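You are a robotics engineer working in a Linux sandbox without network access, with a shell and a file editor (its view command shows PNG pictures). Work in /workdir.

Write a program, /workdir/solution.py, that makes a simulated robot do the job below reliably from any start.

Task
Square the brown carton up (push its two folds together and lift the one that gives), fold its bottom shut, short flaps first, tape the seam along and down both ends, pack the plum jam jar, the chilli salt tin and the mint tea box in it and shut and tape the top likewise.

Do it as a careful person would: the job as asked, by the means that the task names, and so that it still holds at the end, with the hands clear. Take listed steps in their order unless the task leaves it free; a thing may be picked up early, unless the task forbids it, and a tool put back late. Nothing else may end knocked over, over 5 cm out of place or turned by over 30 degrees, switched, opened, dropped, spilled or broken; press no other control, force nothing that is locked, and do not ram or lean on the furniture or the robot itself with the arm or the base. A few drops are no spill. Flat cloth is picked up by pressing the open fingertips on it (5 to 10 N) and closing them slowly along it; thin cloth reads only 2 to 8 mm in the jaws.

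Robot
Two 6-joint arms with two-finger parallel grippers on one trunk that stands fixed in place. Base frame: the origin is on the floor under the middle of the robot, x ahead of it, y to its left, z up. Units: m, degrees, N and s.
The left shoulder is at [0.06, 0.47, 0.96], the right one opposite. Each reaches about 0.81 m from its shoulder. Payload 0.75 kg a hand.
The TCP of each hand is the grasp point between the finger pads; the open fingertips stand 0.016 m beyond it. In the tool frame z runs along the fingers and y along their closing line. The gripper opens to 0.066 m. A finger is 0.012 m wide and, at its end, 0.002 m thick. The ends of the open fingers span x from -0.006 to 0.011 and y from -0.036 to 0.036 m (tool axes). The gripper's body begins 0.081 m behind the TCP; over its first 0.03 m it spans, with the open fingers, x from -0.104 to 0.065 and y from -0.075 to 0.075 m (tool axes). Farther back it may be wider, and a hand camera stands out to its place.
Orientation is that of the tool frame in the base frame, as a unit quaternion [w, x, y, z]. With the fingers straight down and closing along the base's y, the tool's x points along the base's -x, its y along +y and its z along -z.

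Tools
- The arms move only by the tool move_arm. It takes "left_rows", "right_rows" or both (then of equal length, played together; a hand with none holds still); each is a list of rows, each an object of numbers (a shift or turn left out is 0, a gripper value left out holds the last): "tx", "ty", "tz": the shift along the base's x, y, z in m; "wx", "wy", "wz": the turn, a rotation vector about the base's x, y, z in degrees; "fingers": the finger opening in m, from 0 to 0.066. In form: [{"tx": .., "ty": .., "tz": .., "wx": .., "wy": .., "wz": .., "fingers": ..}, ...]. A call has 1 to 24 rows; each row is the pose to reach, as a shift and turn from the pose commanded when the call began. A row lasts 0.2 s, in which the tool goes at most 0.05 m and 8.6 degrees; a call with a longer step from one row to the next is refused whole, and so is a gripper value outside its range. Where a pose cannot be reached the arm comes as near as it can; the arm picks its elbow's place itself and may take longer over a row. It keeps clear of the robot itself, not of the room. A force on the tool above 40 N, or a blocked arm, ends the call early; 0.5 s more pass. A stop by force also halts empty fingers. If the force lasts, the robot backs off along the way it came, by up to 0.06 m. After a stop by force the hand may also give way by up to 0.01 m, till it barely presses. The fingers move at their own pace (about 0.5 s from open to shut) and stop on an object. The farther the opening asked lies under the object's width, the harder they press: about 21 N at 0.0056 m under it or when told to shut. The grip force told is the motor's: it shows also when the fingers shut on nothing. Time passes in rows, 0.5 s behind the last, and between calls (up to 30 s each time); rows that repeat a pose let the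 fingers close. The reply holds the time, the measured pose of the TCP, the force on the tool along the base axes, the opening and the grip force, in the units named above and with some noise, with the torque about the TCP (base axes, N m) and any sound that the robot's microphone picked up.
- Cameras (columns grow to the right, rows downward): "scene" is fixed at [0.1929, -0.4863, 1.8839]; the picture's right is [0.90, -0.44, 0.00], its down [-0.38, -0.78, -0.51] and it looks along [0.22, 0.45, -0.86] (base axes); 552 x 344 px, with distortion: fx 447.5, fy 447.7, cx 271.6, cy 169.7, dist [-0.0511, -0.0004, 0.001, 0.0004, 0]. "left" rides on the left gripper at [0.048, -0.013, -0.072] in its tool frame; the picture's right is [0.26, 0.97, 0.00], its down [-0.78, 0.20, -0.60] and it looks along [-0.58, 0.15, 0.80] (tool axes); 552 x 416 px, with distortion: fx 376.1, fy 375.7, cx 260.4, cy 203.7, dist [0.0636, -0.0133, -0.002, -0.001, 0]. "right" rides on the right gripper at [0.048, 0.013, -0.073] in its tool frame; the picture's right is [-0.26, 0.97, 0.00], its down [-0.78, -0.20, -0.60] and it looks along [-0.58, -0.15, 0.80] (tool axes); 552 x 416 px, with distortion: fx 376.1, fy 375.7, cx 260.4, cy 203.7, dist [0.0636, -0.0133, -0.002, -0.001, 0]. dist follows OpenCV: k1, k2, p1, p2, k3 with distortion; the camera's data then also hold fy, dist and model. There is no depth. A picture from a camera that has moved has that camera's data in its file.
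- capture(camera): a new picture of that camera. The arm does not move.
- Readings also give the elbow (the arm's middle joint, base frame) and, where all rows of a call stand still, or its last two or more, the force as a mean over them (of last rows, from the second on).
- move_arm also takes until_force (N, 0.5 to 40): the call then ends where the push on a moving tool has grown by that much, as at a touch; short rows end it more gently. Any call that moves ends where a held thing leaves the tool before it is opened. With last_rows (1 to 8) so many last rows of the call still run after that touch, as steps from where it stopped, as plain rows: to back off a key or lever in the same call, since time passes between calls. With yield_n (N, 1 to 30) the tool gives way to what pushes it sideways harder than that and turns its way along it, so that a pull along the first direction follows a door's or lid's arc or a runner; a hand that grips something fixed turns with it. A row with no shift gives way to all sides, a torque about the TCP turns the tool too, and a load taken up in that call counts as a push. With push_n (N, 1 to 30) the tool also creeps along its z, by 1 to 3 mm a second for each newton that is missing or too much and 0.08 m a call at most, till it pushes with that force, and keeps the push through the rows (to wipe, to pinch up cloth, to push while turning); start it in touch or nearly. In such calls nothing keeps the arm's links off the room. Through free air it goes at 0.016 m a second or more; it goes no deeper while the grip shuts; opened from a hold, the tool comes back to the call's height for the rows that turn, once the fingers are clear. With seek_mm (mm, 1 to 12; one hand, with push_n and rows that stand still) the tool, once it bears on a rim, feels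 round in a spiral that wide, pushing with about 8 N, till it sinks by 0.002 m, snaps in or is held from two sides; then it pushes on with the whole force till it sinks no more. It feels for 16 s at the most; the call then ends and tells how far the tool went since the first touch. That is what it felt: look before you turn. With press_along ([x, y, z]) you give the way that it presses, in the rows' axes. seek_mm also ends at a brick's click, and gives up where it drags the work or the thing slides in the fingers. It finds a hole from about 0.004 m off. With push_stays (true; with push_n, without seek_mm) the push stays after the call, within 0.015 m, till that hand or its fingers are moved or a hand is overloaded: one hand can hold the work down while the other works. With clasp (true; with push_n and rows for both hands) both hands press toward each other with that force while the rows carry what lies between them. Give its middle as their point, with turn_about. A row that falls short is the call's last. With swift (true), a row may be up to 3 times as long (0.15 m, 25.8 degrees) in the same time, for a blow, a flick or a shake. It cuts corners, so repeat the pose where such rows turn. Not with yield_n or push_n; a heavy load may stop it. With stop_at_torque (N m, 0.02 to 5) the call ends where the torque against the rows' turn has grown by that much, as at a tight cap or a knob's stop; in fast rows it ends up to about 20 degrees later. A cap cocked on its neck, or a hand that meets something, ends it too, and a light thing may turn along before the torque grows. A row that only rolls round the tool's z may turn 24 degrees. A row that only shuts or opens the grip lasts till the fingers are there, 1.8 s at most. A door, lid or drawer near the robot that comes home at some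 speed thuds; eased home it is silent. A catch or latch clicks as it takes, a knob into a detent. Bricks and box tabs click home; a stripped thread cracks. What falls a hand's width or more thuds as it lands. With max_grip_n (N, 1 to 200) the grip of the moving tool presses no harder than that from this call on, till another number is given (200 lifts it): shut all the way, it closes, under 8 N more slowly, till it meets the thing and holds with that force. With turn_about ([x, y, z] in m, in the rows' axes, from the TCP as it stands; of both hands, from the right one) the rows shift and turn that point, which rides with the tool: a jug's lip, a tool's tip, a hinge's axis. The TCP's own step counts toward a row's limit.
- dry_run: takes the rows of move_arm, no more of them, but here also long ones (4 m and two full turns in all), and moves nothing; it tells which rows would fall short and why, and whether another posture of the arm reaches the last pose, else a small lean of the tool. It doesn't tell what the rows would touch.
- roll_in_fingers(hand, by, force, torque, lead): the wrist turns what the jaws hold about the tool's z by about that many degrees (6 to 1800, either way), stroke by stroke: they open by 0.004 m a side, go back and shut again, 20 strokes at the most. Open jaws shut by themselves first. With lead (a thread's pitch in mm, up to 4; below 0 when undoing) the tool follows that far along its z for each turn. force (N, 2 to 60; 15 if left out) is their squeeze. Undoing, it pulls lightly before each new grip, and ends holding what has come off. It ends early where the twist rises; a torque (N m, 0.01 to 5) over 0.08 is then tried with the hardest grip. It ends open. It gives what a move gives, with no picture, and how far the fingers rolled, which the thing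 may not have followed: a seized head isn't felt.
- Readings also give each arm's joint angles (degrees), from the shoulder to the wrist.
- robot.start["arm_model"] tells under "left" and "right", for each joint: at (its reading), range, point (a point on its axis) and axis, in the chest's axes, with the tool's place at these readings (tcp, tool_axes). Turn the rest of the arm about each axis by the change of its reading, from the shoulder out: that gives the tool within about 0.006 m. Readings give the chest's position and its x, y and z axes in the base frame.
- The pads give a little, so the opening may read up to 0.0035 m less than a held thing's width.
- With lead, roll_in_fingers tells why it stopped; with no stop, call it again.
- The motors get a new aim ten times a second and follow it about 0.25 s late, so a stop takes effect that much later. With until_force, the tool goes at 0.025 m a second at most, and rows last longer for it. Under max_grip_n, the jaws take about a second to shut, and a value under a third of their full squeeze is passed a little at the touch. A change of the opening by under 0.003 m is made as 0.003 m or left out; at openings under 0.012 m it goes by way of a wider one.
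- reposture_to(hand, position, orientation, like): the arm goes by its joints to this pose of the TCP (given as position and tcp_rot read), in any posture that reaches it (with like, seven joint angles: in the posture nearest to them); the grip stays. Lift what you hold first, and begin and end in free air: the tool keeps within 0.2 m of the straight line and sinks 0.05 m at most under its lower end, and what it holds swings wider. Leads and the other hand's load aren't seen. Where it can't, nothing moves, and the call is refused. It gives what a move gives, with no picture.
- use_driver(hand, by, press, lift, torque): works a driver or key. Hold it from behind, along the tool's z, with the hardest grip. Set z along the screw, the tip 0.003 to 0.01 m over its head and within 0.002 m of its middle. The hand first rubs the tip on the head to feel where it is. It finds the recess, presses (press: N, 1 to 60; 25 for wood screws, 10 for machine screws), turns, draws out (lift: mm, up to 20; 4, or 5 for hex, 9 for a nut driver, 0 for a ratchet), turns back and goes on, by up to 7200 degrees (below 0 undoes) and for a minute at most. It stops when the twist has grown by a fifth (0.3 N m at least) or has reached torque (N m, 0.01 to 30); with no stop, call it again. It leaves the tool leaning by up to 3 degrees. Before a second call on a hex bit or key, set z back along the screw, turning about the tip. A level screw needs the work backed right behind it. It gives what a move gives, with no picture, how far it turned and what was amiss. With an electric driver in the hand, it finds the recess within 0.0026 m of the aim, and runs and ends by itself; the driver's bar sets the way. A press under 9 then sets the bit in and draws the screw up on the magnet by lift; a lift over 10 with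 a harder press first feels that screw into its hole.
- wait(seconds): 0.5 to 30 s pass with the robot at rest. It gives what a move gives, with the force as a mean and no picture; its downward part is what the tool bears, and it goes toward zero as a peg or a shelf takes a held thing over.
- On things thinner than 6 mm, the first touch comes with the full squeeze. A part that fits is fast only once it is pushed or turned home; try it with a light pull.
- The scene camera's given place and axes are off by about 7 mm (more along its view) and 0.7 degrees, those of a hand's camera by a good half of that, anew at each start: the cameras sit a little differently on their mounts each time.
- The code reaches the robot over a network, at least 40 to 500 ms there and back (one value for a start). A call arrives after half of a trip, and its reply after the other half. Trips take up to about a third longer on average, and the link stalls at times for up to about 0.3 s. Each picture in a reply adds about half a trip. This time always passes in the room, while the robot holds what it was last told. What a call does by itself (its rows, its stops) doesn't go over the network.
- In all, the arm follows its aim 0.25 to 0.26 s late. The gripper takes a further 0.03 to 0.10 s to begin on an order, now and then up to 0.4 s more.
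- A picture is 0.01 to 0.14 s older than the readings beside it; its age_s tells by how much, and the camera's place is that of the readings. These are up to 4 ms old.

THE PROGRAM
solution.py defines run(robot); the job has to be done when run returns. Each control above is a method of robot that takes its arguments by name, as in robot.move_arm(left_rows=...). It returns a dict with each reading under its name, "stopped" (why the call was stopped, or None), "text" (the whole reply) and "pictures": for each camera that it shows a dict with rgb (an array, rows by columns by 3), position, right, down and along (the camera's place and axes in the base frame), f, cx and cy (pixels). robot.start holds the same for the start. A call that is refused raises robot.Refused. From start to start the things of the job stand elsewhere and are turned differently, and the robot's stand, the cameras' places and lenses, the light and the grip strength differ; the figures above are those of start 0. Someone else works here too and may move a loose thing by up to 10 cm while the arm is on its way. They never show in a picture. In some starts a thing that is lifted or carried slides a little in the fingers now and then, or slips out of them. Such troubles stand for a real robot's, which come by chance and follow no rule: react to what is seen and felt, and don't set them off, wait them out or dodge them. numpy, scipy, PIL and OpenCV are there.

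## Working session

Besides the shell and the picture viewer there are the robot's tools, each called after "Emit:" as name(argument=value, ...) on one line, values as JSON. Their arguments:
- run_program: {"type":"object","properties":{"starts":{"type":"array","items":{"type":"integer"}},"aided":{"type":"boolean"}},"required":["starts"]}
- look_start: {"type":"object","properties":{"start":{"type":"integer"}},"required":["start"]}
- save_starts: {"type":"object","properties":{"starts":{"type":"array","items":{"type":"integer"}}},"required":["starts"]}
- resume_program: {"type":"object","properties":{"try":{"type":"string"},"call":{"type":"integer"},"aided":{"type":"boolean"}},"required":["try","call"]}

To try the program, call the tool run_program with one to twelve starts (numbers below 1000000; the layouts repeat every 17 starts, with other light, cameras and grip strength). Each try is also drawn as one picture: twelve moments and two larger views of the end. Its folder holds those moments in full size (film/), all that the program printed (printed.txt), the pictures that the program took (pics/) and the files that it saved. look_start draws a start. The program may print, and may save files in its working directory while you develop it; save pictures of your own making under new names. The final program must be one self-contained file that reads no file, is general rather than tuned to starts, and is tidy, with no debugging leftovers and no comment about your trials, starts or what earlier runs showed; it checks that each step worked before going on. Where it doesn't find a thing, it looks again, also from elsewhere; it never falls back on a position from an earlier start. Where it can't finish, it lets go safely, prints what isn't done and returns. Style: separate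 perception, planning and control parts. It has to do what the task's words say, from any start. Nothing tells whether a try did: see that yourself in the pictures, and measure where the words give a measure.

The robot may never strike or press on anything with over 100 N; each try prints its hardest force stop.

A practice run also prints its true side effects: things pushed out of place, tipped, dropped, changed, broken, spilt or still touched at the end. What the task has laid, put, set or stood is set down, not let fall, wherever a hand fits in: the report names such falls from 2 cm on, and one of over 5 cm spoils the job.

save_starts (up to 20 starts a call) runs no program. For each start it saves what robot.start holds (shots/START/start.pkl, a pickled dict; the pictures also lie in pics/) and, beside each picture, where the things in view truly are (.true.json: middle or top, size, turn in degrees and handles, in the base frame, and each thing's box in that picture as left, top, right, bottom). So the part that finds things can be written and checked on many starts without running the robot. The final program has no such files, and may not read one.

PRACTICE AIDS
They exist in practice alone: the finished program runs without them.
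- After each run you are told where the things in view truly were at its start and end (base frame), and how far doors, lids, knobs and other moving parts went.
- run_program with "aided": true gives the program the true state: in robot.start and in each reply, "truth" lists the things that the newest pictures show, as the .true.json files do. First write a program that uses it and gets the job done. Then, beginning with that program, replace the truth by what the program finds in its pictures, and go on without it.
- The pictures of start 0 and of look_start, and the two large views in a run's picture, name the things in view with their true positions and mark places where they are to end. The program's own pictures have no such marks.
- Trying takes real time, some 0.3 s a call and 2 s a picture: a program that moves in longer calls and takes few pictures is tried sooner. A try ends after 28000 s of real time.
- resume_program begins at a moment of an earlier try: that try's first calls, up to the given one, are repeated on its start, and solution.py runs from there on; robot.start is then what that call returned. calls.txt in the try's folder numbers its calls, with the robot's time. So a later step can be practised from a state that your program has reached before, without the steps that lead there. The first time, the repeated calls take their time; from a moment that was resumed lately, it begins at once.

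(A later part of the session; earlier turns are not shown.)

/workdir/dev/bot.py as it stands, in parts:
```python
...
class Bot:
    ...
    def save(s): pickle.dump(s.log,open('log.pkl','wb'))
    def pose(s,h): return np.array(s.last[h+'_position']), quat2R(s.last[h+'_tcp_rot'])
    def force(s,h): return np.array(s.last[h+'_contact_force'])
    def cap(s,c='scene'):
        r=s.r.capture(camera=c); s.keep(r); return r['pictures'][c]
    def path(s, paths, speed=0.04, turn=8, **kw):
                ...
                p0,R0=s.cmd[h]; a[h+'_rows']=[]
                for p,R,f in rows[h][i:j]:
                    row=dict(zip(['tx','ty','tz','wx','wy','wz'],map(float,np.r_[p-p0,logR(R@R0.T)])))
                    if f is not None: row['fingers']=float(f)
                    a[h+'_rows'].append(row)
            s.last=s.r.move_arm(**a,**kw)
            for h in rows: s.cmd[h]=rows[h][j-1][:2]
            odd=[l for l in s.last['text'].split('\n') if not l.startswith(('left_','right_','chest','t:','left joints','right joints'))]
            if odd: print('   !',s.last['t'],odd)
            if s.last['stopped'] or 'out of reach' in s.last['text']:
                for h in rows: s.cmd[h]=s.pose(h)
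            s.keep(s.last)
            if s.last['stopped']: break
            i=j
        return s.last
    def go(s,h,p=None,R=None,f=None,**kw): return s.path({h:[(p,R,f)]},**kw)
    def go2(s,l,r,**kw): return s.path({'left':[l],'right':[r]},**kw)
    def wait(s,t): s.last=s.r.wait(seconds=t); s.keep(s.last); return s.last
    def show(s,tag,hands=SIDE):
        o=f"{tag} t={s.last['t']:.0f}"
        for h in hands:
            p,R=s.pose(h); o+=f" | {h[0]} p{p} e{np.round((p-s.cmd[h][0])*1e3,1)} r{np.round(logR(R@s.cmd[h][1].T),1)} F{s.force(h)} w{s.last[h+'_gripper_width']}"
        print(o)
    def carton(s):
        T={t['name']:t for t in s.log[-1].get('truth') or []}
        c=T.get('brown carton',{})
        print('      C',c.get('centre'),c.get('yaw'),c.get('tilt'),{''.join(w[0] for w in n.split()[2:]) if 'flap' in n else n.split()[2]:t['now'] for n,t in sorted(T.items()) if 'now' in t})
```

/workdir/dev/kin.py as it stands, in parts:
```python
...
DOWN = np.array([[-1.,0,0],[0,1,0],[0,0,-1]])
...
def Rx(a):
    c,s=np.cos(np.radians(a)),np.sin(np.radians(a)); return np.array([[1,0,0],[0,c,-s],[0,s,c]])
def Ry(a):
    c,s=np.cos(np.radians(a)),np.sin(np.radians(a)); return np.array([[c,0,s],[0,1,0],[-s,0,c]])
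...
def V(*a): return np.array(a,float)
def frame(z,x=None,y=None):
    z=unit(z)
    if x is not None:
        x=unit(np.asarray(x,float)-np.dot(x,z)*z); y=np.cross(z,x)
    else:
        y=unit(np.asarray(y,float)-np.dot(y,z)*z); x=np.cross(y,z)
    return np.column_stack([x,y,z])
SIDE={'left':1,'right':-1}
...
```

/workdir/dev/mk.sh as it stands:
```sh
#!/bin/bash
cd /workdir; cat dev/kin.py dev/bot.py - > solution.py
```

```bash
cd /workdir; sed -e "s/{'bbf.*'back'/'back'/; s/'fbf.*'left'/'left'/" runs/006_start3/printed.txt | cut -c1-210 | head -40
```

```text
   ! 6.8 ["stopped in row 2 (left hand): the force on the tool changed by as much as was asked; the commanded pose now lies on the row's line, as far along as the tool got"]
L t=7 | l p[0.3106 0.2532 0.75  ] e[0. 0. 0.] r[0. 0. 0.] F[-1.1  1.6  4.5] w0.05
   ! 9.2 ["stopped in row 2 (right hand): the force on the tool changed by as much as was asked; the commanded pose now lies on the row's line, as far along as the tool got"]
R t=9 | r p[ 0.3197 -0.1543  0.7592] e[0. 0. 0.] r[0. 0. 0.] F[0.6 0.4 3.9] w0.05
up t=10 | l p[0.3109 0.2531 0.7503] e[ 0.3 -0.1 -1.7] r[ 0.1 -0.1 -0.1] F[ 1.2  0.  -1.4] w0.05 | r p[ 0.319  -0.1561  0.7591] e[-0.7 -1.8 -2.1] r[-0.5  0.3  0. ] F[ 0.7  1.  -1.2] w0.05
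push t=11 | l p[0.3103 0.2515 0.7501] e[-0.3  2.3 -1.9] r[ 0.1  0.  -0.2] F[ 0.4 -0.1 -1.2] w0.05 | r p[ 0.318  -0.1545  0.7601] e[-1.7 -5.2 -1.1] r[-0.6  0.4 -0.1] F[-1.4 -0.7 -0.2] w0.05
      C [0.315, 0.12, 0.742] -90.0 0 'back': 178.0, 'left': 2.0, 'rtf': -0.0}
push t=12 | l p[0.3089 0.2475 0.7504] e[-1.7  2.3 -1.6] r[-0.   0.1 -0.1] F[-1.3  0.7 -1.2] w0.05 | r p[ 0.3188 -0.1481  0.7619] e[-0.9 -3.8  0.7] r[-0.2  0.1 -0.1] F[-1.7 -1.8 -0.2] w0.05
      C [0.315, 0.12, 0.742] -90.0 0 'back': 178.0, 'left': 2.0, 'rtf': -0.0}
push t=13 | l p[0.3075 0.2446 0.7497] e[-3.1  3.4 -2.3] r[0.4 0.7 0.2] F[-1.5  1.5 -0.9] w0.05 | r p[ 0.3205 -0.1436  0.7624] e[ 0.8 -4.3  1.2] r[-0.4  0.1 -0.2] F[-1.9 -3.2  1.5] w0.05
      C [0.314, 0.121, 0.742] -90.0 0 'back': 178.0, 'left': 2.0, 'rtf': -0.0}
push t=14 | l p[0.3084 0.2439 0.7496] e[-2.2  6.7 -2.4] r[0.4 0.7 0.5] F[-2.   5.4  2.1] w0.05 | r p[ 0.3209 -0.1408  0.7616] e[ 1.2 -6.5  0.4] r[-0.6  0.3 -0.5] F[-3.2 -5.2  4.5] w0.0498
      C [0.313, 0.124, 0.742] -89.0 0 'back': 178.0, 'left': 2.0, 'rtf': -0.0}
push t=14 | l p[0.3092 0.2437 0.7496] e[-1.4 10.5 -2.4] r[0.5 0.7 0.8] F[-4.2 10.3  7.7] w0.05 | r p[ 0.3213 -0.1404  0.7617] e[  1.6 -11.1   0.5] r[-1.   0.5 -0.9] F[-4.6 -9.3  7. ] w0.0496
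      C [0.314, 0.124, 0.742] -90.0 0 'back': 178.0, 'left': 2.0, 'rtf': -0.0}
push t=15 | l p[0.3109 0.2435 0.7493] e[ 0.3 14.3 -2.7] r[0.6 0.9 1.4] F[-6.7 15.8 10.1] w0.0498 | r p[ 0.322  -0.1398  0.7619] e[  2.3 -15.5   0.7] r[-1.5  0.9 -1.3] F[ -5.5 -12.9  11.4] w0.0492
      C [0.315, 0.124, 0.742] -90.0 0 'back': 178.0, 'left': 2.0, 'rtf': -0.0}
a4 t=16 | l p[0.3118 0.2433 0.7496] e[ 1.2 14.1 -2.4] r[0.7 0.9 1.6] F[-4.8 14.7  9.9] w0.0504 | r p[ 0.3209 -0.1406  0.7618] e[  5.9 -14.2  -9.7] r[-2.2  1.1 -1.6] F[ 4.4 -5.8  0.2] w0.0502
      C [0.316, 0.124, 0.742] -90.0 0 'back': 178.0, 'left': 2.0, 'rtf': -0.0}
a8 t=17 | l p[0.3121 0.2425 0.7497] e[ 1.5 13.3 -2.3] r[0.7 0.8 1.5] F[-4.8 14.2  9.2] w0.0504 | r p[ 0.3183 -0.1413  0.7698] e[  3.3 -14.9 -11.9] r[-2.5  1.6 -1.6] F[ 3.  -5.8 -2.1] w0.05
      C [0.315, 0.124, 0.744] -91.0 1 'back': 178.0, 'left': 2.0, 'rtf': -0.0}
a14 t=18 | l p[0.3128 0.2424 0.7496] e[ 2.2 13.2 -2.4] r[0.7 0.7 1.6] F[-5.4 14.3  8.8] w0.0498 | r p[ 0.3175 -0.1408  0.783 ] e[  2.5 -15.7 -13.6] r[-2.6  1.8 -1.6] F[ 3.7 -7.9 -2. ] w0.05
      C [0.317, 0.124, 0.748] -90.0 3 'back': 178.0, 'left': 2.0, 'rtf': -0.0}
a22 t=19 | l p[0.313  0.2425 0.7496] e[ 2.4 13.3 -2.4] r[0.7 0.7 1.7] F[-6.6 16.8 10.6] w0.0498 | r p[ 0.3215 -0.1405  0.8001] e[  6.5 -19.9 -15.5] r[-2.8  2.  -1.9] F[  1.1 -13.6  -0.8] w0.0498
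      C [0.318, 0.124, 0.753] -90.0 6 'back': 178.0, 'left': 2.0, 'rtf': -0.0}
a32 t=20 | l p[0.3163 0.2452 0.7497] e[ 5.7 16.  -2.3] r[0.8 0.6 2.5] F[-4.6 20.1 11.4] w0.0498 | r p[ 0.3307 -0.1366  0.8198] e[ 15.7 -25.5 -17.7] r[-2.9  0.7 -2.2] F[  1.4 -21.6   2. ] w0.0498
      C [0.322, 0.127, 0.759] -89.0 10 'back': 178.0, 'left': 2.0, 'rtf': -0.0}
a45 t=21 | l p[0.3199 0.2509 0.7498] e[ 9.3 21.7 -2.2] r[1.1 0.4 3. ] F[-6.  28.3 16.8] w0.05 | r p[ 0.3421 -0.1295  0.8427] e[ 27.1 -36.9 -18.9] r[-4.  -0.6 -3.4] F[  0.4 -37.    7.5] w0.0502
      C [0.327, 0.134, 0.766] -88.0 14 'back': 178.0, 'left': 2.0, 'rtf': -0.0}
   ! 22.3 ['stops so far: 1, the hardest at 45 N', 'stopped in row 3 (right hand): the force on the tool passed its limit at 45 N (the readings are from after the stop); the commanded pose is now the measured o
a60 t=22 | l p[0.321  0.2524 0.7503] e[10.4 23.2 -1.7] r[0.9 0.2 3.3] F[0.4 1.  0.8] w0.05 | r p[ 0.3427 -0.1285  0.8452] e[0. 0. 0.] r[0. 0. 0.] F[ 0.2 -0.4 -0.3] w0.05
      C [0.328, 0.136, 0.767] -88.0 14 'back': 178.0, 'left': 2.0, 'rtf': -0.0}
   ! 24.5 ['stops so far: 2, the hardest at 45 N', 'stopped in row 8 (right hand): the arm was blocked (hand on something outside); the commanded pose is now the measured one']
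a75 t=24 | l p[0.3332 0.2729 0.7506] e[22.6 43.7 -1.4] r[1.3 0.2 6.8] F[-0.5  3.3  3.6] w0.05 | r p[ 0.3752 -0.1016  0.8779] e[0. 0. 0.] r[0. 0. 0.] F[0.2 1.  0.1] w0.05
      C [0.347, 0.159, 0.777] -85.0 20 'back': 178.0, 'left': 2.0, 'rtf': -0.0}
   ! 26.8 ['stops so far: 3, the hardest at 45 N', 'stopped in row 9 (right hand): the arm was blocked (hand on something outside); the commanded pose is now the measured one']
a85 t=27 | l p[0.338  0.2836 0.7507] e[27.4 54.4 -1.3] r[1.5 0.  8.1] F[ 0.9 -0.2  1. ] w0.05 | r p[ 0.3922 -0.0788  0.8949] e[0. 0. 0.] r[0. 0. 0.] F[ 5.2  0.  -1.4] w0.05
      C [0.349, 0.167, 0.786] -83.0 25 'back': 178.0, 'left': 2.0, 'rtf': -0.0}
   ! 29.3 ['stops so far: 3, the hardest at 45 N']
a90 t=29 | l p[0.3389 0.2859 0.7507] e[28.3 56.7 -1.3] r[1.7 0.  8.2] F[0.2 1.3 0.9] w0.05 | r p[0.3113 0.0103 0.9104] e[-3.7 -2.3  6. ] r[-0.  -1.   0.7] F[-2.  -3.3  0.4] w0.05
```

```bash
cd /workdir; python3 -c "
from PIL import Image, ImageEnhance
import numpy as np
W=Image.new('RGB',(1656,840))
for k,f in enumerate(['013_left','014_right']):
    a=Image.open('runs/005_start3/pics/'+f+'.png').rotate(180).crop((0,180,552,320)).resize((1656,420),Image.LANCZOS)
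    a=Image.fromarray((255*(np.asarray(a.convert('RGB'))/255.)**0.5).astype('uint8')); W.paste(a,(0,420*k))
W.save('tmp/m.png')"
```

```text
(no output)
```

View /workdir/tmp/m.png

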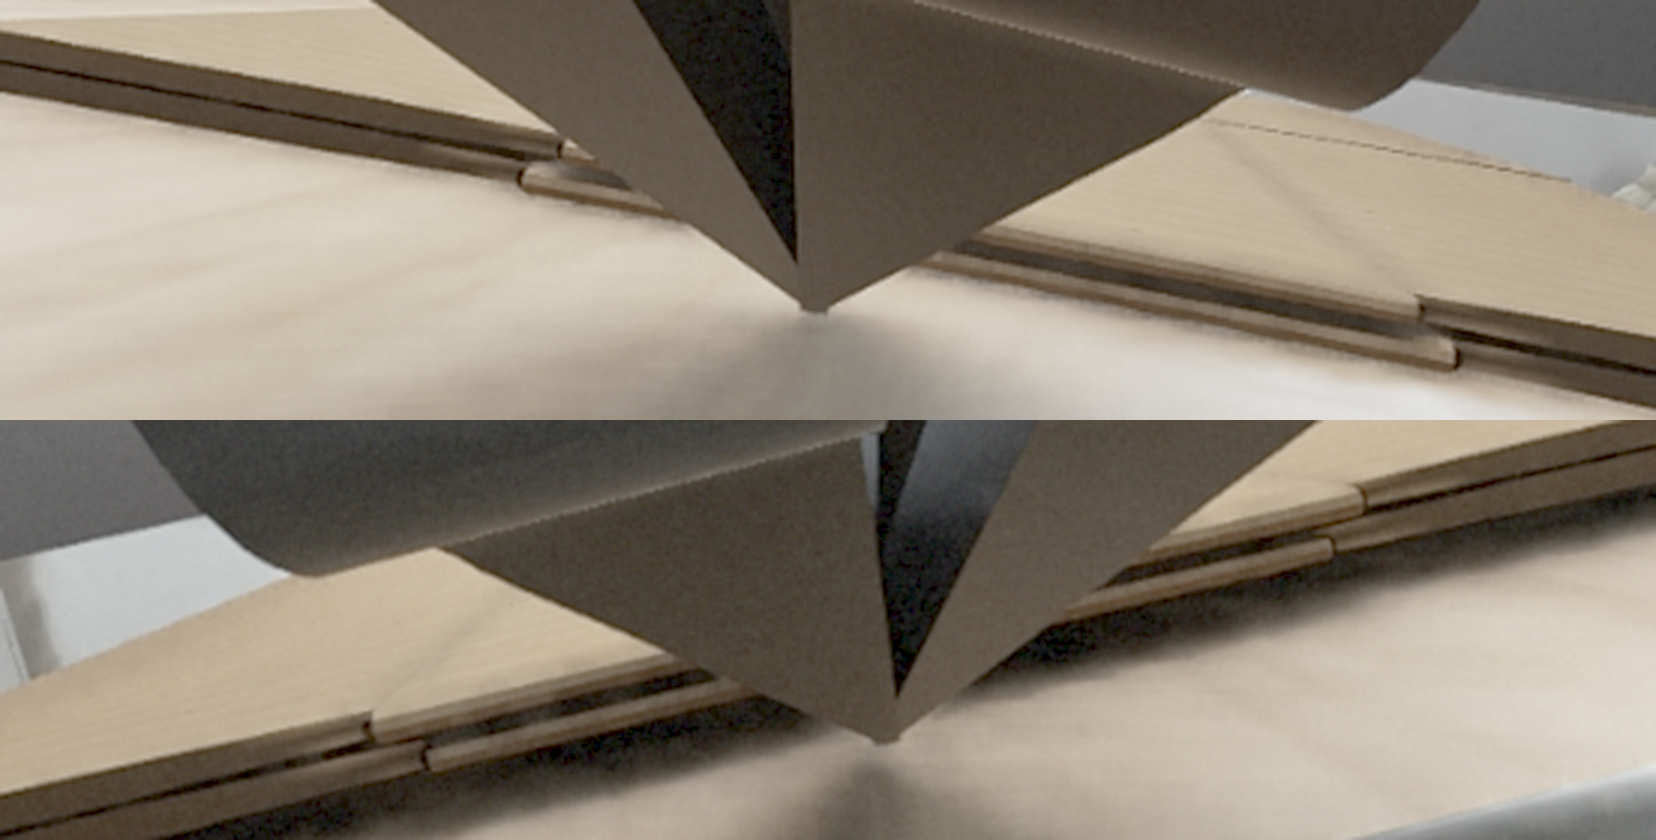

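```bash
cd /workdir; python3 - <<'EOF'
s=open('dev/bot.py').read()
s=s.replace("if odd: print('   !',s.last['t'],odd)","odd=[l[:90] for l in odd if 'stops so far' not in l and 'as was asked' not in l]\n            if odd: print('   !',s.last['t'],odd)")
s=s[:s.index("    def carton(s):")]+'''    def carton(s,flaps=False):
        T={t['name']:t for t in s.log[-1].get('truth') or []}
        c=T.get('brown carton',{})
        w=[t['now'] if 'back' not in n else round(180-t['now'],1) for n,t in T.items() if n.endswith('wall')]
        o=f"C{c.get('centre')} yaw {c.get('yaw')} tilt {c.get('tilt')} wall {w[:1]}"
        if flaps: o+=' '+' '.join(''.join(w[0] for w in n.split()[2:4])+':%.0f'%t['now'] for n,t in sorted(T.items()) if 'flap' in n)
        return o
'''
open('dev/bot.py','w').write(s)
EOF
dev/mk.sh <<'EOF'
def inward(h,t):
    s=SIDE[h]; return Rx(-s*t)@frame([0,0,-1],x=[0,s,0])
def run(robot):
    b=Bot(robot); W=.05
    for tl,tr,lift in ((0,0,'right'),(0,0,'left'),(15,15,'right')):
        c=V(*b.truth['brown carton']['centre']); X=c[0]; yl=c[1]+.107; yr=c[1]-.257
        RL=inward('left',tl); RR=inward('right',tr)
        tl_=lambda y,z:V(X,y,z)-0.016*RL[:,2]; tr_=lambda y,z:V(X,y,z)-0.016*RR[:,2]
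        b.go2((tl_(yl+.02,.85),RL,W),(tr_(yr-.02,.85),RR,W))
        b.go2((tl_(yl+.02,.76),RL,W),(tr_(yr-.02,.76),RR,W))
        b.go('left',tl_(yl+.02,.72),until_force=5); b.go('right',tr_(yr-.02,.72),until_force=5)
        pl,_=b.cmd['left']; pr,_=b.cmd['right']
        b.go2((pl+V(0,-.012,.002),None,None),(pr+V(0,.012,.002),None,None),speed=.005)
        print('== ',tl,tr,lift)
        for i in range(5):
            b.go2((b.cmd['left'][0]+V(0,-.006,0),None,None),(b.cmd['right'][0]+V(0,.006,0),None,None)); print('push',b.pose('left')[0],b.force('left'),b.pose('right')[0],b.force('right'),b.carton())
            if b.force('left')[1]>20: break
        for i in range(3):
            b.go(lift,b.cmd[lift][0]+V(0,0,.012)); print('lift',b.pose('left')[0],b.force('left'),b.pose('right')[0],b.force('right'),b.carton())
        b.go(lift,b.cmd[lift][0]+V(0,0,-.03))
        b.go2((b.cmd['left'][0]+V(0,.04,0.005),None,None),(b.cmd['right'][0]+V(0,-.04,0.005),None,None),speed=.01)
        b.go2((b.cmd['left'][0]+V(0,0,0.1),None,None),(b.cmd['right'][0]+V(0,0,0.1),None,None)); print(b.carton())
    b.save()
EOF
```

```text
(no output)
```

Emit:
run_program(starts=[3], aided=true)

```text
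start 3: the program ran to its end; ended at 56 s after 48 calls; force stops 0; side effects: none; picture: runs/007_start3/film.png
truly, at the start (base frame, m): brown carton middle [0.315, 0.12, 0.742], turned -90.0 degrees; plum jam jar middle [0.255, -0.26, 0.775], turned -90.0 degrees; brown carton inside top [0.272, 0.12, 0.818], turned -90.0 degrees; chilli salt tin middle [0.345, -0.26, 0.77], turned -90.0 degrees; mint tea box middle [0.435, -0.26, 0.777], turned -90.0 degrees; pantry tray middle [0.345, -0.26, 0.746], turned -90.0 degrees; brown carton right top flap middle [0.397, -0.06, 0.744], turned to -0.0 degrees (shut 90.0, open 0.0); brown carton back top flap middle [0.401, -0.03, 0.751], turned to 0.0 degrees (shut 90.0, open 0.0); brown carton back wall middle [0.314, -0.03, 0.751], turned to 178.0 degrees (shut 90.0, open 0.0); brown carton left wall middle [0.315, 0.15, 0.748], turned to 2.0 degrees (shut 90.0, open 0.0); brown carton left bottom flap middle [0.232, 0.15, 0.748], turned to 0.0 degrees (shut 90.0, open 0.0); brown carton front bottom flap middle [0.228, 0.12, 0.742], turned to 0.0 degrees (shut 90.0, open 0.0); brown carton back bottom flap middle [0.228, -0.03, 0.751], turned to 0.0 degrees (shut 90.0, open 0.0); brown carton left top flap middle [0.397, 0.15, 0.748], turned to 0.0 degrees (shut 90.0, open 0.0); brown carton front top flap middle [0.401, 0.12, 0.742], turned to 0.0 degrees (shut 90.0, open 0.0); tea towel middle [0.434, -0.501, 0.752], its own corners [[0.291, -0.362, 0.741], [0.31, -0.605, 0.741], [0.562, -0.628, 0.741], [0.559, -0.395, 0.741]], 48% lying open
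truly, at the end (base frame, m): brown carton middle [0.317, 0.13, 0.742], turned -90.0 degrees; plum jam jar middle [0.255, -0.26, 0.775], turned -90.0 degrees; brown carton inside top [0.275, 0.13, 0.818], turned -90.0 degrees; chilli salt tin middle [0.345, -0.26, 0.77], turned -90.0 degrees; mint tea box middle [0.435, -0.26, 0.777], turned -90.0 degrees; brown carton left wall middle [0.318, 0.16, 0.748], turned to 2.0 degrees (shut 90.0, open 0.0); brown carton right wall middle [0.317, -0.05, 0.744], turned to 2.0 degrees (shut 90.0, open 0.0); brown carton left bottom flap middle [0.235, 0.16, 0.748], turned to 0.0 degrees (shut 90.0, open 0.0); pantry tray middle [0.345, -0.26, 0.746], turned -90.0 degrees; brown carton back wall middle [0.317, -0.02, 0.751], turned to 178.0 degrees (shut 90.0, open 0.0); brown carton left top flap middle [0.4, 0.16, 0.748], turned to 0.0 degrees (shut 90.0, open 0.0); brown carton right bottom flap middle [0.235, -0.05, 0.745], turned to 0.3 degrees (shut 90.0, open 0.0); brown carton right top flap middle [0.4, -0.05, 0.744], turned to 0.0 degrees (shut 90.0, open 0.0); red tape gun middle [0.356, 0.4, 0.769], turned 0.0 degrees; brown carton back bottom flap middle [0.231, -0.02, 0.751], turned to 0.0 degrees (shut 90.0, open 0.0); brown carton back top flap middle [0.404, -0.02, 0.751], turned to 0.0 degrees (shut 90.0, open 0.0)
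truly, parts that move: brown carton right top flap turns from 90 (shut) to 0 (open) degrees: -0 at the start, -0 to -0 on the way, 0 at the end; brown carton back top flap turns from 90 (shut) to 0 (open) degrees: 0 at the start, 0 to 0 on the way, 0 at the end; brown carton back wall turns from 90 (shut) to 0 (open) degrees: 178 at the start, 178 to 178 on the way, 178 at the end; brown carton left wall turns from 90 (shut) to 0 (open) degrees: 2 at the start, 2 to 2 on the way, 2 at the end; brown carton left bottom flap turns from 90 (shut) to 0 (open) degrees: 0 at the start, 0 to 0 on the way, 0 at the end; brown carton front bottom flap turns from 90 (shut) to 0 (open) degrees: 0 at the start, 0 to 0.3 on the way, 0.2 at the end; brown carton back bottom flap turns from 90 (shut) to 0 (open) degrees: 0 at the start, 0 to 0 on the way, 0 at the end; brown carton left top flap turns from 90 (shut) to 0 (open) degrees: 0 at the start, 0 to 0 on the way, 0 at the end
 -8.5 -3.1] C[0.316, 0.124, 0.747] yaw -89.0 tilt 3 wall [2.0]
C[0.315, 0.124, 0.742] yaw -89.0 tilt 0 wall [2.0]
==  0 0 left
push [0.3176 0.2352 0.7591] [-1.4  1.7  0.5] [ 0.32   -0.1403  0.7609] [-1.9 -3.1  1.1] C[0.315, 0.124, 0.742] yaw -89.0 tilt 0 wall [2.0]
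push [0.3178 0.2308 0.7592] [-2.4  4.2  1.9] [ 0.3199 -0.1365  0.7608] [-2.1 -4.5  2. ] C[0.315, 0.128, 0.742] yaw -89.0 tilt 0 wall [2.0]
push [0.3188 0.2305 0.7593] [-4.8  8.2  5.5] [ 0.3205 -0.1361  0.7608] [ -4.  -10.3   6.8] C[0.316, 0.128, 0.742] yaw -89.0 tilt 0 wall [2.0]
push [0.3202 0.23   0.7591] [-5.8 13.1 10.4] [ 0.3214 -0.1359  0.7604] [ -6.1 -15.1  10.6] C[0.316, 0.128, 0.742] yaw -90.0 tilt 0 wall [2.0]
push [0.3216 0.2297 0.7589] [-7.8 19.  17.5] [ 0.3222 -0.1355  0.7603] [ -9.4 -21.7  14.9] C[0.317, 0.128, 0.742] yaw -90.0 tilt 0 wall [2.0]
lift [0.3214 0.23   0.7612] [-1.  13.1  4.6] [ 0.3226 -0.1355  0.7588] [ -6.3 -19.4  12.1] C[0.318, 0.128, 0.743] yaw -89.0 tilt 1 wall [2.0]
lift [0.3204 0.2305 0.7686] [-0.3 10.5 -2.1] [ 0.3237 -0.1341  0.7583] [ -3.  -16.6   7.3] C[0.316, 0.13, 0.747] yaw -90.0 tilt 2 wall [2.0]
lift [0.3208 0.2304 0.7793] [-0.9 10.7 -1.3] [ 0.3239 -0.1341  0.7583] [ -3.8 -16.3   8.7] C[0.316, 0.129, 0.755] yaw -90.0 tilt 4 wall [2.0]
C[0.318, 0.129, 0.742] yaw -90.0 tilt 0 wall [2.0]
==  15 15 right
push [0.3172 0.2441 0.759 ] [-3.2  1.3  1.4] [ 0.3188 -0.1357  0.7644] [-1.9 -3.3  0.8] C[0.317, 0.131, 0.742] yaw -90.0 tilt 0 wall [2.0]
push [0.3191 0.243  0.758 ] [-2.2  5.7  0.9] [ 0.3203 -0.1347  0.7625] [-0.5 -6.5  1.8] C[0.317, 0.132, 0.742] yaw -90.0 tilt 0 wall [2.0]
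push [0.3203 0.2425 0.757 ] [-4.3 11.6  7. ] [ 0.3215 -0.134   0.7613] [ -3.8 -13.6   5.8] C[0.318, 0.132, 0.742] yaw -90.0 tilt 0 wall [2.0]
push [0.3213 0.2422 0.7568] [-7.  16.8 11.9] [ 0.3227 -0.1332  0.7613] [ -7.1 -19.4  11.2] C[0.319, 0.132, 0.742] yaw -90.0 tilt 0 wall [2.0]
push [0.3221 0.2419 0.7569] [-9.7 24.6 18.6] [ 0.3237 -0.1327  0.7615] [ -9.9 -26.9  19.4] C[0.319, 0.132, 0.742] yaw -90.0 tilt 0 wall [2.0]
lift [0.3227 0.2412 0.7569] [-8.4 20.8 17.4] [ 0.3239 -0.134   0.7621] [ -0.9 -13.3  -0.5] C[0.32, 0.131, 0.742] yaw -90.0 tilt 0 wall [2.0]
lift [0.3237 0.2397 0.7569] [-6.1 19.2 14.2] [ 0.3234 -0.1345  0.7698] [  0.4 -11.9  -2.9] C[0.321, 0.13, 0.744] yaw -90.0 tilt 1 wall [2.0]
lift [0.3239 0.2395 0.7569] [-5.4 19.2 15. ] [ 0.3243 -0.1336  0.7812] [ -0.2 -12.   -2.1] C[0.321, 0.13, 0.747] yaw -90.0 tilt 3 wall [2.0]
C[0.317, 0.13, 0.742] yaw -90.0 tilt 0 wall [2.0]
```

```bash
cd /workdir; dev/mk.sh <<'EOF'
def chisel(h,t):
    s=SIDE[h]; return Rx(-s*t)@DOWN
def run(robot):
    b=Bot(robot); W=0
    for tl,tr,dz in ((40,0,.002),(40,25,.008),(40,25,.005)):
        c=V(*b.truth['brown carton']['centre']); X=c[0]; yl=c[1]+.107; yr=c[1]-.257
        RL=chisel('left',tl); RR=chisel('right',tr)
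        tl_=lambda y,z:V(X,y,z)-0.016*RL[:,2]; tr_=lambda y,z:V(X,y,z)-0.016*RR[:,2]
        b.go2((tl_(yl+.015,.85),RL,W),(tr_(yr-.012,.85),RR,W))
        b.go2((tl_(yl+.015,.76),RL,W),(tr_(yr-.012,.76),RR,W))
        b.go('left',tl_(yl+.015,.72),until_force=5); b.go('right',tr_(yr-.012,.72),until_force=5)
        pl,_=b.cmd['left']; pr,_=b.cmd['right']
        print('== ',tl,tr,dz,pl,pr)
        b.go2((pl+V(0,-.012,-.002),None,None),(pr+V(0,.012,dz),None,None),speed=.005)
        for i in range(7):
            b.go2((b.cmd['left'][0]+V(0,-.007,0),None,None),(b.cmd['right'][0]+V(0,.007,0.002*(i>1)),None,None))
            if b.force('left')[1]>26 or b.truth['brown carton left wall']['now']>3: break
        print('push',b.pose('left')[0],b.force('left'),b.pose('right')[0],b.force('right'),b.carton())
        b.cap('left'); b.cap('right')
        for i in range(3):
            b.go('right',b.cmd['right'][0]+V(0,0.002,.01)); print('lift',b.force('left'),b.pose('right')[0],b.force('right'),b.carton())
        if b.truth['brown carton left wall']['now']>3: break
        b.go('right',b.cmd['right'][0]+V(0,0,-.03))
        b.go2((b.cmd['left'][0]+V(0,.04,0.005),None,None),(b.cmd['right'][0]+V(0,-.04,0.005),None,None),speed=.01)
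        b.go2((b.cmd['left'][0]+V(0,0,0.1),None,None),(b.cmd['right'][0]+V(0,0,0.1),None,None))
    b.save()
EOF
```

```text
(no output)
```

Emit:
run_program(starts=[3], aided=true)

```text
start 3: the program ran to its end; ended at 61 s after 56 calls; force stops 3, the hardest at 46 N; side effects: none; picture: runs/008_start3/film.png
truly, at the start (base frame, m): brown carton middle [0.315, 0.12, 0.742], turned -90.0 degrees; plum jam jar middle [0.255, -0.26, 0.775], turned -90.0 degrees; brown carton inside top [0.272, 0.12, 0.818], turned -90.0 degrees; chilli salt tin middle [0.345, -0.26, 0.77], turned -90.0 degrees; mint tea box middle [0.435, -0.26, 0.777], turned -90.0 degrees; pantry tray middle [0.345, -0.26, 0.746], turned -90.0 degrees; brown carton right top flap middle [0.397, -0.06, 0.744], turned to -0.0 degrees (shut 90.0, open 0.0); brown carton back top flap middle [0.401, -0.03, 0.751], turned to 0.0 degrees (shut 90.0, open 0.0); brown carton back wall middle [0.314, -0.03, 0.751], turned to 178.0 degrees (shut 90.0, open 0.0); brown carton left wall middle [0.315, 0.15, 0.748], turned to 2.0 degrees (shut 90.0, open 0.0); brown carton left bottom flap middle [0.232, 0.15, 0.748], turned to 0.0 degrees (shut 90.0, open 0.0); brown carton front bottom flap middle [0.228, 0.12, 0.742], turned to 0.0 degrees (shut 90.0, open 0.0); brown carton back bottom flap middle [0.228, -0.03, 0.751], turned to 0.0 degrees (shut 90.0, open 0.0); brown carton left top flap middle [0.397, 0.15, 0.748], turned to 0.0 degrees (shut 90.0, open 0.0); brown carton front top flap middle [0.401, 0.12, 0.742], turned to 0.0 degrees (shut 90.0, open 0.0); tea towel middle [0.434, -0.501, 0.752], its own corners [[0.291, -0.362, 0.741], [0.31, -0.605, 0.741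], [0.562, -0.628, 0.741], [0.559, -0.395, 0.741]], 48% lying open
truly, at the end (base frame, m): brown carton middle [0.312, 0.149, 0.742], turned -93.0 degrees; plum jam jar middle [0.255, -0.26, 0.775], turned -90.0 degrees; brown carton inside top [0.27, 0.151, 0.818], turned -93.0 degrees; chilli salt tin middle [0.346, -0.26, 0.77], turned -90.0 degrees; mint tea box middle [0.435, -0.26, 0.777], turned -90.0 degrees; brown carton left wall middle [0.314, 0.179, 0.748], turned to 2.0 degrees (shut 90.0, open 0.0); brown carton left top flap middle [0.396, 0.174, 0.749], turned to -0.7 degrees (shut 90.0, open 0.0); brown carton left bottom flap middle [0.232, 0.183, 0.748], turned to 0.0 degrees (shut 90.0, open 0.0); brown carton right wall middle [0.303, -0.031, 0.744], turned to 2.0 degrees (shut 90.0, open 0.0); pantry tray middle [0.345, -0.26, 0.746], turned -90.0 degrees; brown carton right top flap middle [0.386, -0.035, 0.744], turned to 0.1 degrees (shut 90.0, open 0.0); brown carton front top flap middle [0.399, 0.144, 0.742], turned to 0.5 degrees (shut 90.0, open 0.0); brown carton back wall middle [0.305, -0.001, 0.751], turned to 178.0 degrees (shut 90.0, open 0.0); brown carton front bottom flap middle [0.226, 0.153, 0.742], turned to 0.4 degrees (shut 90.0, open 0.0); red tape gun middle [0.356, 0.418, 0.769], turned -9.0 degrees; brown carton back top flap middle [0.391, -0.006, 0.751], turned to 0.3 degrees (shut 90.0, open 0.0)
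truly, parts that move: brown carton right top flap turns from 90 (shut) to 0 (open) degrees: -0 at the start, -0 to 0.1 on the way, 0.1 at the end; brown carton back top flap turns from 90 (shut) to 0 (open) degrees: 0 at the start, 0 to 0.3 on the way, 0.3 at the end; brown carton back wall turns from 90 (shut) to 0 (open) degrees: 178 at the start, 178 to 178 on the way, 178 at the end; brown carton left wall turns from 90 (shut) to 0 (open) degrees: 2 at the start, 2 to 2 on the way, 2 at the end; brown carton left bottom flap turns from 90 (shut) to 0 (open) degrees: 0 at the start, 0 to 0 on the way, 0 at the end; brown carton front bottom flap turns from 90 (shut) to 0 (open) degrees: 0 at the start, 0 to 0.4 on the way, 0.4 at the end; brown carton back bottom flap turns from 90 (shut) to 0 (open) degrees: 0 at the start, 0 to 0.1 on the way, 0.1 at the end; brown carton left top flap turns from 90 (shut) to 0 (open) degrees: 0 at the start, -0.7 to 0 on the way, -0.7 at the end
==  40 0 0.002 [0.3095 0.2544 0.7452] [ 0.3197 -0.1502  0.758 ]
   ! 12.2 ['stopped in row 1 (left hand): the force on the tool passed its limit at 43 N (the readings']
   ! 15.0 ['stopped in row 1 (left hand): the force on the tool passed its limit at 42 N (the readings']
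push [0.3166 0.2429 0.7452] [-3.8  6.6  6. ] [ 0.3262 -0.1373  0.7615] [-2.2 -6.7  1. ] C[0.319, 0.124, 0.744] yaw -90.0 tilt 1 wall [2.0]
lift [-3.4  7.5  5.6] [ 0.326  -0.137   0.7643] [-0.4 -4.7 -1.4] C[0.319, 0.124, 0.745] yaw -90.0 tilt 0 wall [2.0]
lift [-1.6  1.9  1.7] [ 0.324  -0.131   0.7725] [ 0.7  0.  -1.7] C[0.318, 0.12, 0.744] yaw -89.0 tilt 1 wall [2.0]
lift [-1.   0.8  1.5] [ 0.3242 -0.128   0.7822] [ 0.9 -0.8 -2.8] C[0.318, 0.12, 0.744] yaw -89.0 tilt 1 wall [2.0]
==  40 25 0.008 [0.3142 0.2394 0.7453] [ 0.3174 -0.1644  0.7641]
push [0.323  0.228  0.7448] [-8.9 27.4 24.3] [ 0.3217 -0.1565  0.7662] [ -4.9 -22.9   5.7] C[0.324, 0.109, 0.742] yaw -91.0 tilt 0 wall [2.0]
lift [-6.2 23.9 19.7] [ 0.3229 -0.157   0.7667] [ -1.5 -16.6  -1.6] C[0.325, 0.109, 0.742] yaw -91.0 tilt 0 wall [2.0]
lift [-5.5 23.1 19.2] [ 0.3235 -0.1569  0.7729] [ -0.1 -17.3  -2.9] C[0.326, 0.108, 0.744] yaw -91.0 tilt 1 wall [2.0]
lift [-6.  24.5 19.6] [ 0.3247 -0.1564  0.7806] [ -0.7 -18.5  -2. ] C[0.326, 0.108, 0.746] yaw -90.0 tilt 2 wall [2.0]
==  40 25 0.005 [0.3084 0.2586 0.7456] [ 0.3149 -0.1481  0.7588]
   ! 51.2 ['stopped in row 1 (left hand): the force on the tool passed its limit at 46 N (the readings']
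push [0.3194 0.2462 0.7454] [-7.3 22.6 20.3] [ 0.3218 -0.1384  0.7599] [ -4.  -19.1   4.4] C[0.319, 0.127, 0.742] yaw -92.0 tilt 0 wall [2.0]
lift [-6.3 19.7 15.4] [ 0.3216 -0.1392  0.7605] [ -0.4 -15.1  -2. ] C[0.32, 0.126, 0.743] yaw -92.0 tilt 0 wall [2.0]
lift [-5.7 18.6 15.3] [ 0.322  -0.1389  0.7664] [ -1.1 -15.   -1.8] C[0.321, 0.126, 0.744] yaw -92.0 tilt 1 wall [2.0]
lift [-5.6 20.1 15.2] [ 0.3234 -0.1385  0.7753] [ -0.3 -16.1  -2. ] C[0.321, 0.126, 0.747] yaw -92.0 tilt 2 wall [2.0]
```

```bash
cd /workdir; python3 -c "
from PIL import Image
import numpy as np, glob
fs=sorted(glob.glob('runs/008_start3/pics/*_[lr]*.png'))[2:]
W=Image.new('RGB',(1200,900))
for k,f in enumerate(fs):
    a=Image.open(f).rotate(180).crop((130,210,430,360)).resize((600,300),Image.LANCZOS)
    a=Image.fromarray((255*(np.asarray(a.convert('RGB'))/255.)**0.55).astype('uint8')); W.paste(a,(600*(k%2),300*(k//2)))
W.save('tmp/m.png')"
```

```text
(no output)
```

View /workdir/tmp/m.png

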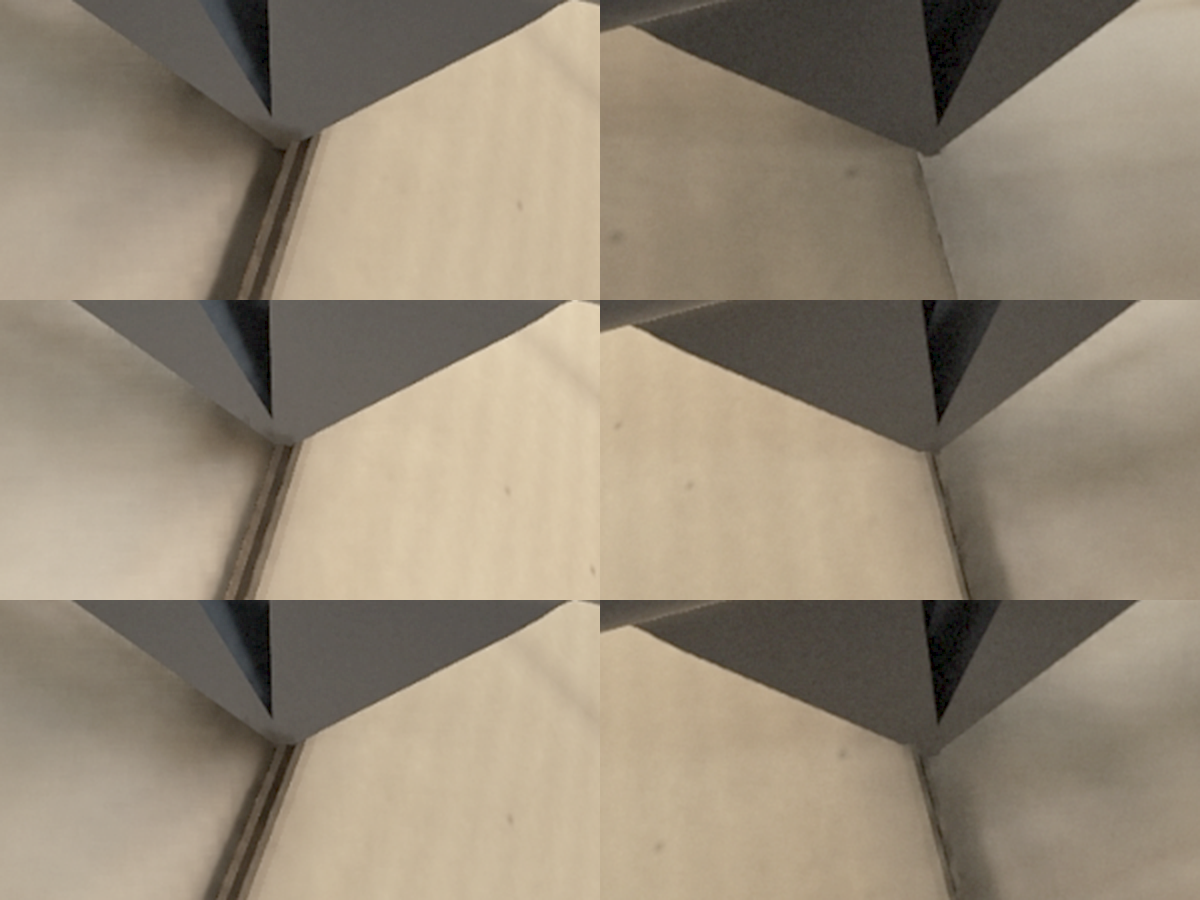

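```bash
cd /workdir; dev/mk.sh <<'EOF'
def chisel(h,t):
    s=SIDE[h]; return Rx(-s*t)@DOWN
def tip(p,R): return np.asarray(p)-0.016*R[:,2]
def run(robot):
    b=Bot(robot); W=0
    c=V(*b.truth['brown carton']['centre']); X=c[0]; yr=c[1]-.257
    RR=chisel('right',0); RL=Ry(25)@frame([0,0,-1],x=[0,1,0])
    b.go2((V(.46,.2,.9),RL,0),(V(X+.002,yr-.015,.85),RR,0))
    b.go('right',tip(V(X+.002,yr-.015,.745),RR),speed=.02)
    b.go('right',tip(V(X-.003,yr+.055,.74),RR),speed=.01); print(b.carton())
    c=V(*b.truth['brown carton']['centre']); yr=c[1]-.257
    RR=chisel('right',38)
    b.go('right',tip(V(X,yr-.015,.76),RR),RR); b.go('right',tip(V(X,yr-.015,.72),RR),until_force=4); b.show('R',['right'])
    xe=c[0]+.12+.03*np.sin(np.radians(b.truth['brown carton']['yaw']+90))*-1
    b.go('left',tip(V(xe+.015,c[1]+.02,.76),RL),RL);  b.go('left',tip(V(xe+.015,c[1]+.02,.72),RL),until_force=4); b.show('L',['left'])
    pl=b.cmd['left'][0]
    b.go('left',pl+V(0,0,.010)); b.go('left',pl+V(-.021,0,.008),speed=.004); b.show('L',['left']); print(b.carton())
    b.go('left',b.cmd['left'][0]+V(0,0,-.02),until_force=10); b.show('pin',['left']); print(b.carton()); b.cap('left')
    b.go('left',b.cmd['left'][0]+V(0,0,-.003))
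    c=V(*b.truth['brown carton']['centre']); yr=c[1]-.257; z0=b.cmd['right'][0][2]
    b.go('right',V(X,yr+.008-.01,z0-.001),speed=.004); b.show('R',['right']); print(b.carton()); b.cap('right')
    p0=b.cmd['right'][0]
    for a in (5,10,20,30):
        b.go('right',p0+V(0,.003+.15*(1-np.cos(np.radians(a))),.15*np.sin(np.radians(a))),speed=.008); b.show('a%d'%a,['right']); print(b.carton())
    b.cap()
    b.go('right',b.cmd['right'][0]+V(0,-.05,.02)); print(b.carton())
    b.wait(5); print(b.carton())
    b.save()
EOF
```

```text
(no output)
```

Emit:
run_program(starts=[3], aided=true)

```text
start 3: the program ran to its end; ended at 33 s after 21 calls; force stops 0; side effects: none; picture: runs/009_start3/film.png
truly, at the start (base frame, m): brown carton middle [0.315, 0.12, 0.742], turned -90.0 degrees; plum jam jar middle [0.255, -0.26, 0.775], turned -90.0 degrees; brown carton inside top [0.272, 0.12, 0.818], turned -90.0 degrees; chilli salt tin middle [0.345, -0.26, 0.77], turned -90.0 degrees; mint tea box middle [0.435, -0.26, 0.777], turned -90.0 degrees; pantry tray middle [0.345, -0.26, 0.746], turned -90.0 degrees; brown carton right top flap middle [0.397, -0.06, 0.744], turned to -0.0 degrees (shut 90.0, open 0.0); brown carton back top flap middle [0.401, -0.03, 0.751], turned to 0.0 degrees (shut 90.0, open 0.0); brown carton back wall middle [0.314, -0.03, 0.751], turned to 178.0 degrees (shut 90.0, open 0.0); brown carton left wall middle [0.315, 0.15, 0.748], turned to 2.0 degrees (shut 90.0, open 0.0); brown carton left bottom flap middle [0.232, 0.15, 0.748], turned to 0.0 degrees (shut 90.0, open 0.0); brown carton front bottom flap middle [0.228, 0.12, 0.742], turned to 0.0 degrees (shut 90.0, open 0.0); brown carton back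 bottom flap middle [0.228, -0.03, 0.751], turned to 0.0 degrees (shut 90.0, open 0.0); brown carton left top flap middle [0.397, 0.15, 0.748], turned to 0.0 degrees (shut 90.0, open 0.0); brown carton front top flap middle [0.401, 0.12, 0.742], turned to 0.0 degrees (shut 90.0, open 0.0); tea towel middle [0.434, -0.501, 0.752], its own corners [[0.291, -0.362, 0.741], [0.31, -0.605, 0.741], [0.562, -0.628, 0.741], [0.559, -0.395, 0.741]], 48% lying open
truly, at the end (base frame, m): plum jam jar middle [0.255, -0.26, 0.775], turned -90.0 degrees; brown carton inside top [0.256, 0.19, 0.818], turned -90.0 degrees; chilli salt tin middle [0.345, -0.26, 0.77], turned -90.0 degrees; mint tea box middle [0.435, -0.26, 0.777], turned -90.0 degrees; brown carton front top flap middle [0.384, 0.19, 0.742], turned to 0.1 degrees (shut 90.0, open 0.0); brown carton left top flap middle [0.381, 0.22, 0.748], turned to 0.2 degrees (shut 90.0, open 0.0); brown carton left wall middle [0.298, 0.22, 0.748], turned to 2.0 degrees (shut 90.0, open 0.0); brown carton right wall middle [0.297, 0.01, 0.744], turned to 2.0 degrees (shut 90.0, open 0.0); brown carton back top flap middle [0.384, 0.04, 0.751], turned to 0.1 degrees (shut 90.0, open 0.0); brown carton back wall middle [0.297, 0.04, 0.751], turned to 178.0 degrees (shut 90.0, open 0.0); pantry tray middle [0.345, -0.26, 0.746], turned -90.0 degrees; brown carton back bottom flap middle [0.211, 0.041, 0.751], turned to 0.4 degrees (shut 90.0, open 0.0); red tape gun middle [0.356, 0.4, 0.769], turned 0.0 degrees; brown carton left bottom flap middle [0.216, 0.221, 0.748], turned to 0.3 degrees (shut 90.0, open 0.0); brown carton front bottom flap middle [0.212, 0.191, 0.742], turned to 0.0 degrees (shut 90.0, open 0.0); leaflet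 middle [0.705, 0.1, 0.873], turned -90.0 degrees
truly, parts that move: brown carton right top flap turns from 90 (shut) to 0 (open) degrees: -0 at the start, -0 to -0 on the way, -0 at the end; brown carton back top flap turns from 90 (shut) to 0 (open) degrees: 0 at the start, 0 to 0.1 on the way, 0.1 at the end; brown carton back wall turns from 90 (shut) to 0 (open) degrees: 178 at the start, 169.3 to 178 on the way, 178 at the end; brown carton left wall turns from 90 (shut) to 0 (open) degrees: 2 at the start, 2 to 10.7 on the way, 2 at the end; brown carton left bottom flap turns from 90 (shut) to 0 (open) degrees: 0 at the start, 0 to 0.3 on the way, 0.3 at the end; brown carton front bottom flap turns from 90 (shut) to 0 (open) degrees: 0 at the start, 0 to 0 on the way, 0 at the end; brown carton back bottom flap turns from 90 (shut) to 0 (open) degrees: 0 at the start, 0 to 0.4 on the way, 0.4 at the end; brown carton left top flap turns from 90 (shut) to 0 (open) degrees: 0 at the start, -0.1 to 0.9 on the way, 0.2 at the end
C[0.311, 0.169, 0.742] yaw -89.0 tilt 0 wall [2.0]
R t=10 | r p[ 0.3126 -0.1148  0.758 ] e[0. 0. 0.] r[0. 0. 0.] F[-0.5  1.4  1.6] w0.0
L t=14 | l p[0.4473 0.1918 0.7482] e[0. 0. 0.] r[0. 0. 0.] F[ 3.2 -1.   2.2] w0.0
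L t=17 | l p[0.4269 0.1943 0.7517] e[ 0.6  2.5 -4.5] r[0.2 0.2 0. ] F[ 5.5 -3.1 -0.9] w0.0
C[0.301, 0.167, 0.742] yaw -87.0 tilt 0 wall [2.0]
pin t=18 | l p[0.4265 0.1941 0.752 ] e[0. 0. 0.] r[0. 0. 0.] F[-3.9  2.7  1. ] w0.0
C[0.301, 0.166, 0.742] yaw -87.0 tilt 0 wall [2.0]
R t=21 | r p[ 0.3169 -0.1004  0.758 ] e[ 1.9 -7.4  1. ] r[-0.3  0.2 -0.3] F[ -4.4 -12.3  10.3] w0.0
CNone yaw None tilt None wall [2.0]
a5 t=23 | r p[ 0.3127 -0.0967  0.7597] e[ -2.3  -7.3 -10.4] r[-1.3  1.3 -0.2] F[ 0.7 -2.2 -3. ] w0.0
CNone yaw None tilt None wall [2.5]
a10 t=24 | r p[ 0.3124 -0.0949  0.7705] e[ -2.6  -7.2 -12.5] r[-1.4  1.3 -0.2] F[ 0.  -2.  -2.6] w0.0
CNone yaw None tilt None wall [6.4]
a20 t=25 | r p[ 0.3134 -0.0905  0.7925] e[ -1.6  -9.5 -15.8] r[-1.8  1.4 -0.2] F[-1.6 -3.  -3.6] w0.0
CNone yaw None tilt None wall [10.7]
a30 t=26 | r p[ 0.3128 -0.0771  0.8168] e[ -2.2  -7.2 -15.2] r[-1.7  1.4 -0.1] F[-1.6 -2.9 -2.3] w0.0
CNone yaw None tilt None wall [10.7]
CNone yaw None tilt None wall [2.0]
CNone yaw None tilt None wall [2.0]
```

```bash
cd /workdir; tail -7 runs/009_start3/calls.txt; python3 - <<'EOF'
import pickle
L=pickle.load(open('runs/009_start3/log.pkl','rb'))
for r in L[-8:-1]:
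    print(r.get('t'),[(t['name'][13:],t['centre'],t.get('axis')) for t in r['truth'] if t['name'] in('brown carton front top flap','brown carton back wall')])
EOF
dev/mk.sh <<'EOF'
def chisel(h,t):
    s=SIDE[h]; return Rx(-s*t)@DOWN
def tip(p,R): return np.asarray(p)-0.016*R[:,2]
def run(robot):
    b=Bot(robot)
    b.go('left',b.cmd['left'][0]+V(.04,0,.04),speed=.01); print(b.carton())
    RL=frame([0,-.64,-.77],x=[0,1,-1])
    b.go('left',V(.45,.33,.90),RL,.05); print(b.carton())
    t=b.truth['brown carton left wall']; X=t['centre'][0]; yl=t['centre'][1]+.075; print(t)
    b.go('left',tip(V(X,yl+.01,.80),RL)); b.go('left',tip(V(X,yl+.01,.742),RL),speed=.01)
    for i in range(3):
        b.go('left',b.cmd['left'][0]+V(0,-.006,0)); b.show('L',['left']); print(b.carton())
    p0=b.cmd['right'][0]
    for i in range(1,12):
        b.go('right',p0+V(0,.012*i,.008*i),speed=.008); print(i,b.force('left'),b.pose('right')[0],b.force('right'),b.carton())
        if abs(b.force('right')[1])>20: break
    b.cap()
    b.save()
EOF
```

```text
15 22.6 s move_arm
16 23.6 s move_arm
17 25.1 s move_arm
18 26.5 s move_arm
19 26.6 s capture
20 27.8 s move_arm
21 33.4 s wait
None [('front top flap', [0.388, 0.174, 0.742], [0.05, -1.0, 0.0]), ('back wall', [0.31, 0.02, 0.751], [-1.0, -0.05, 0.0])]
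22.6 [('front top flap', [0.388, 0.176, 0.742], [0.04, -1.0, 0.0]), ('back wall', [0.308, 0.022, 0.752], [-1.0, -0.04, 0.0])]
23.6 [('front top flap', [0.388, 0.176, 0.742], [0.04, -1.0, 0.0]), ('back wall', [0.308, 0.024, 0.763], [-1.0, -0.04, 0.0])]
25.1 [('front top flap', [0.389, 0.178, 0.745], [0.03, -1.0, 0.0]), ('back wall', [0.31, 0.029, 0.784], [-1.0, -0.03, 0.08])]
26.5 [('front top flap', [0.388, 0.189, 0.752], [0.01, -1.0, 0.01]), ('back wall', [0.313, 0.042, 0.805], [-0.97, 0.0, 0.25])]
None [('front top flap', [0.388, 0.189, 0.752], [0.01, -1.0, 0.01]), ('back wall', [0.313, 0.042, 0.805], [-0.97, 0.0, 0.25])]
27.8 [('front top flap', [0.384, 0.19, 0.742], [0.0, -1.0, 0.0]), ('back wall', [0.297, 0.04, 0.751], [-1.0, 0.0, 0.0])]
```

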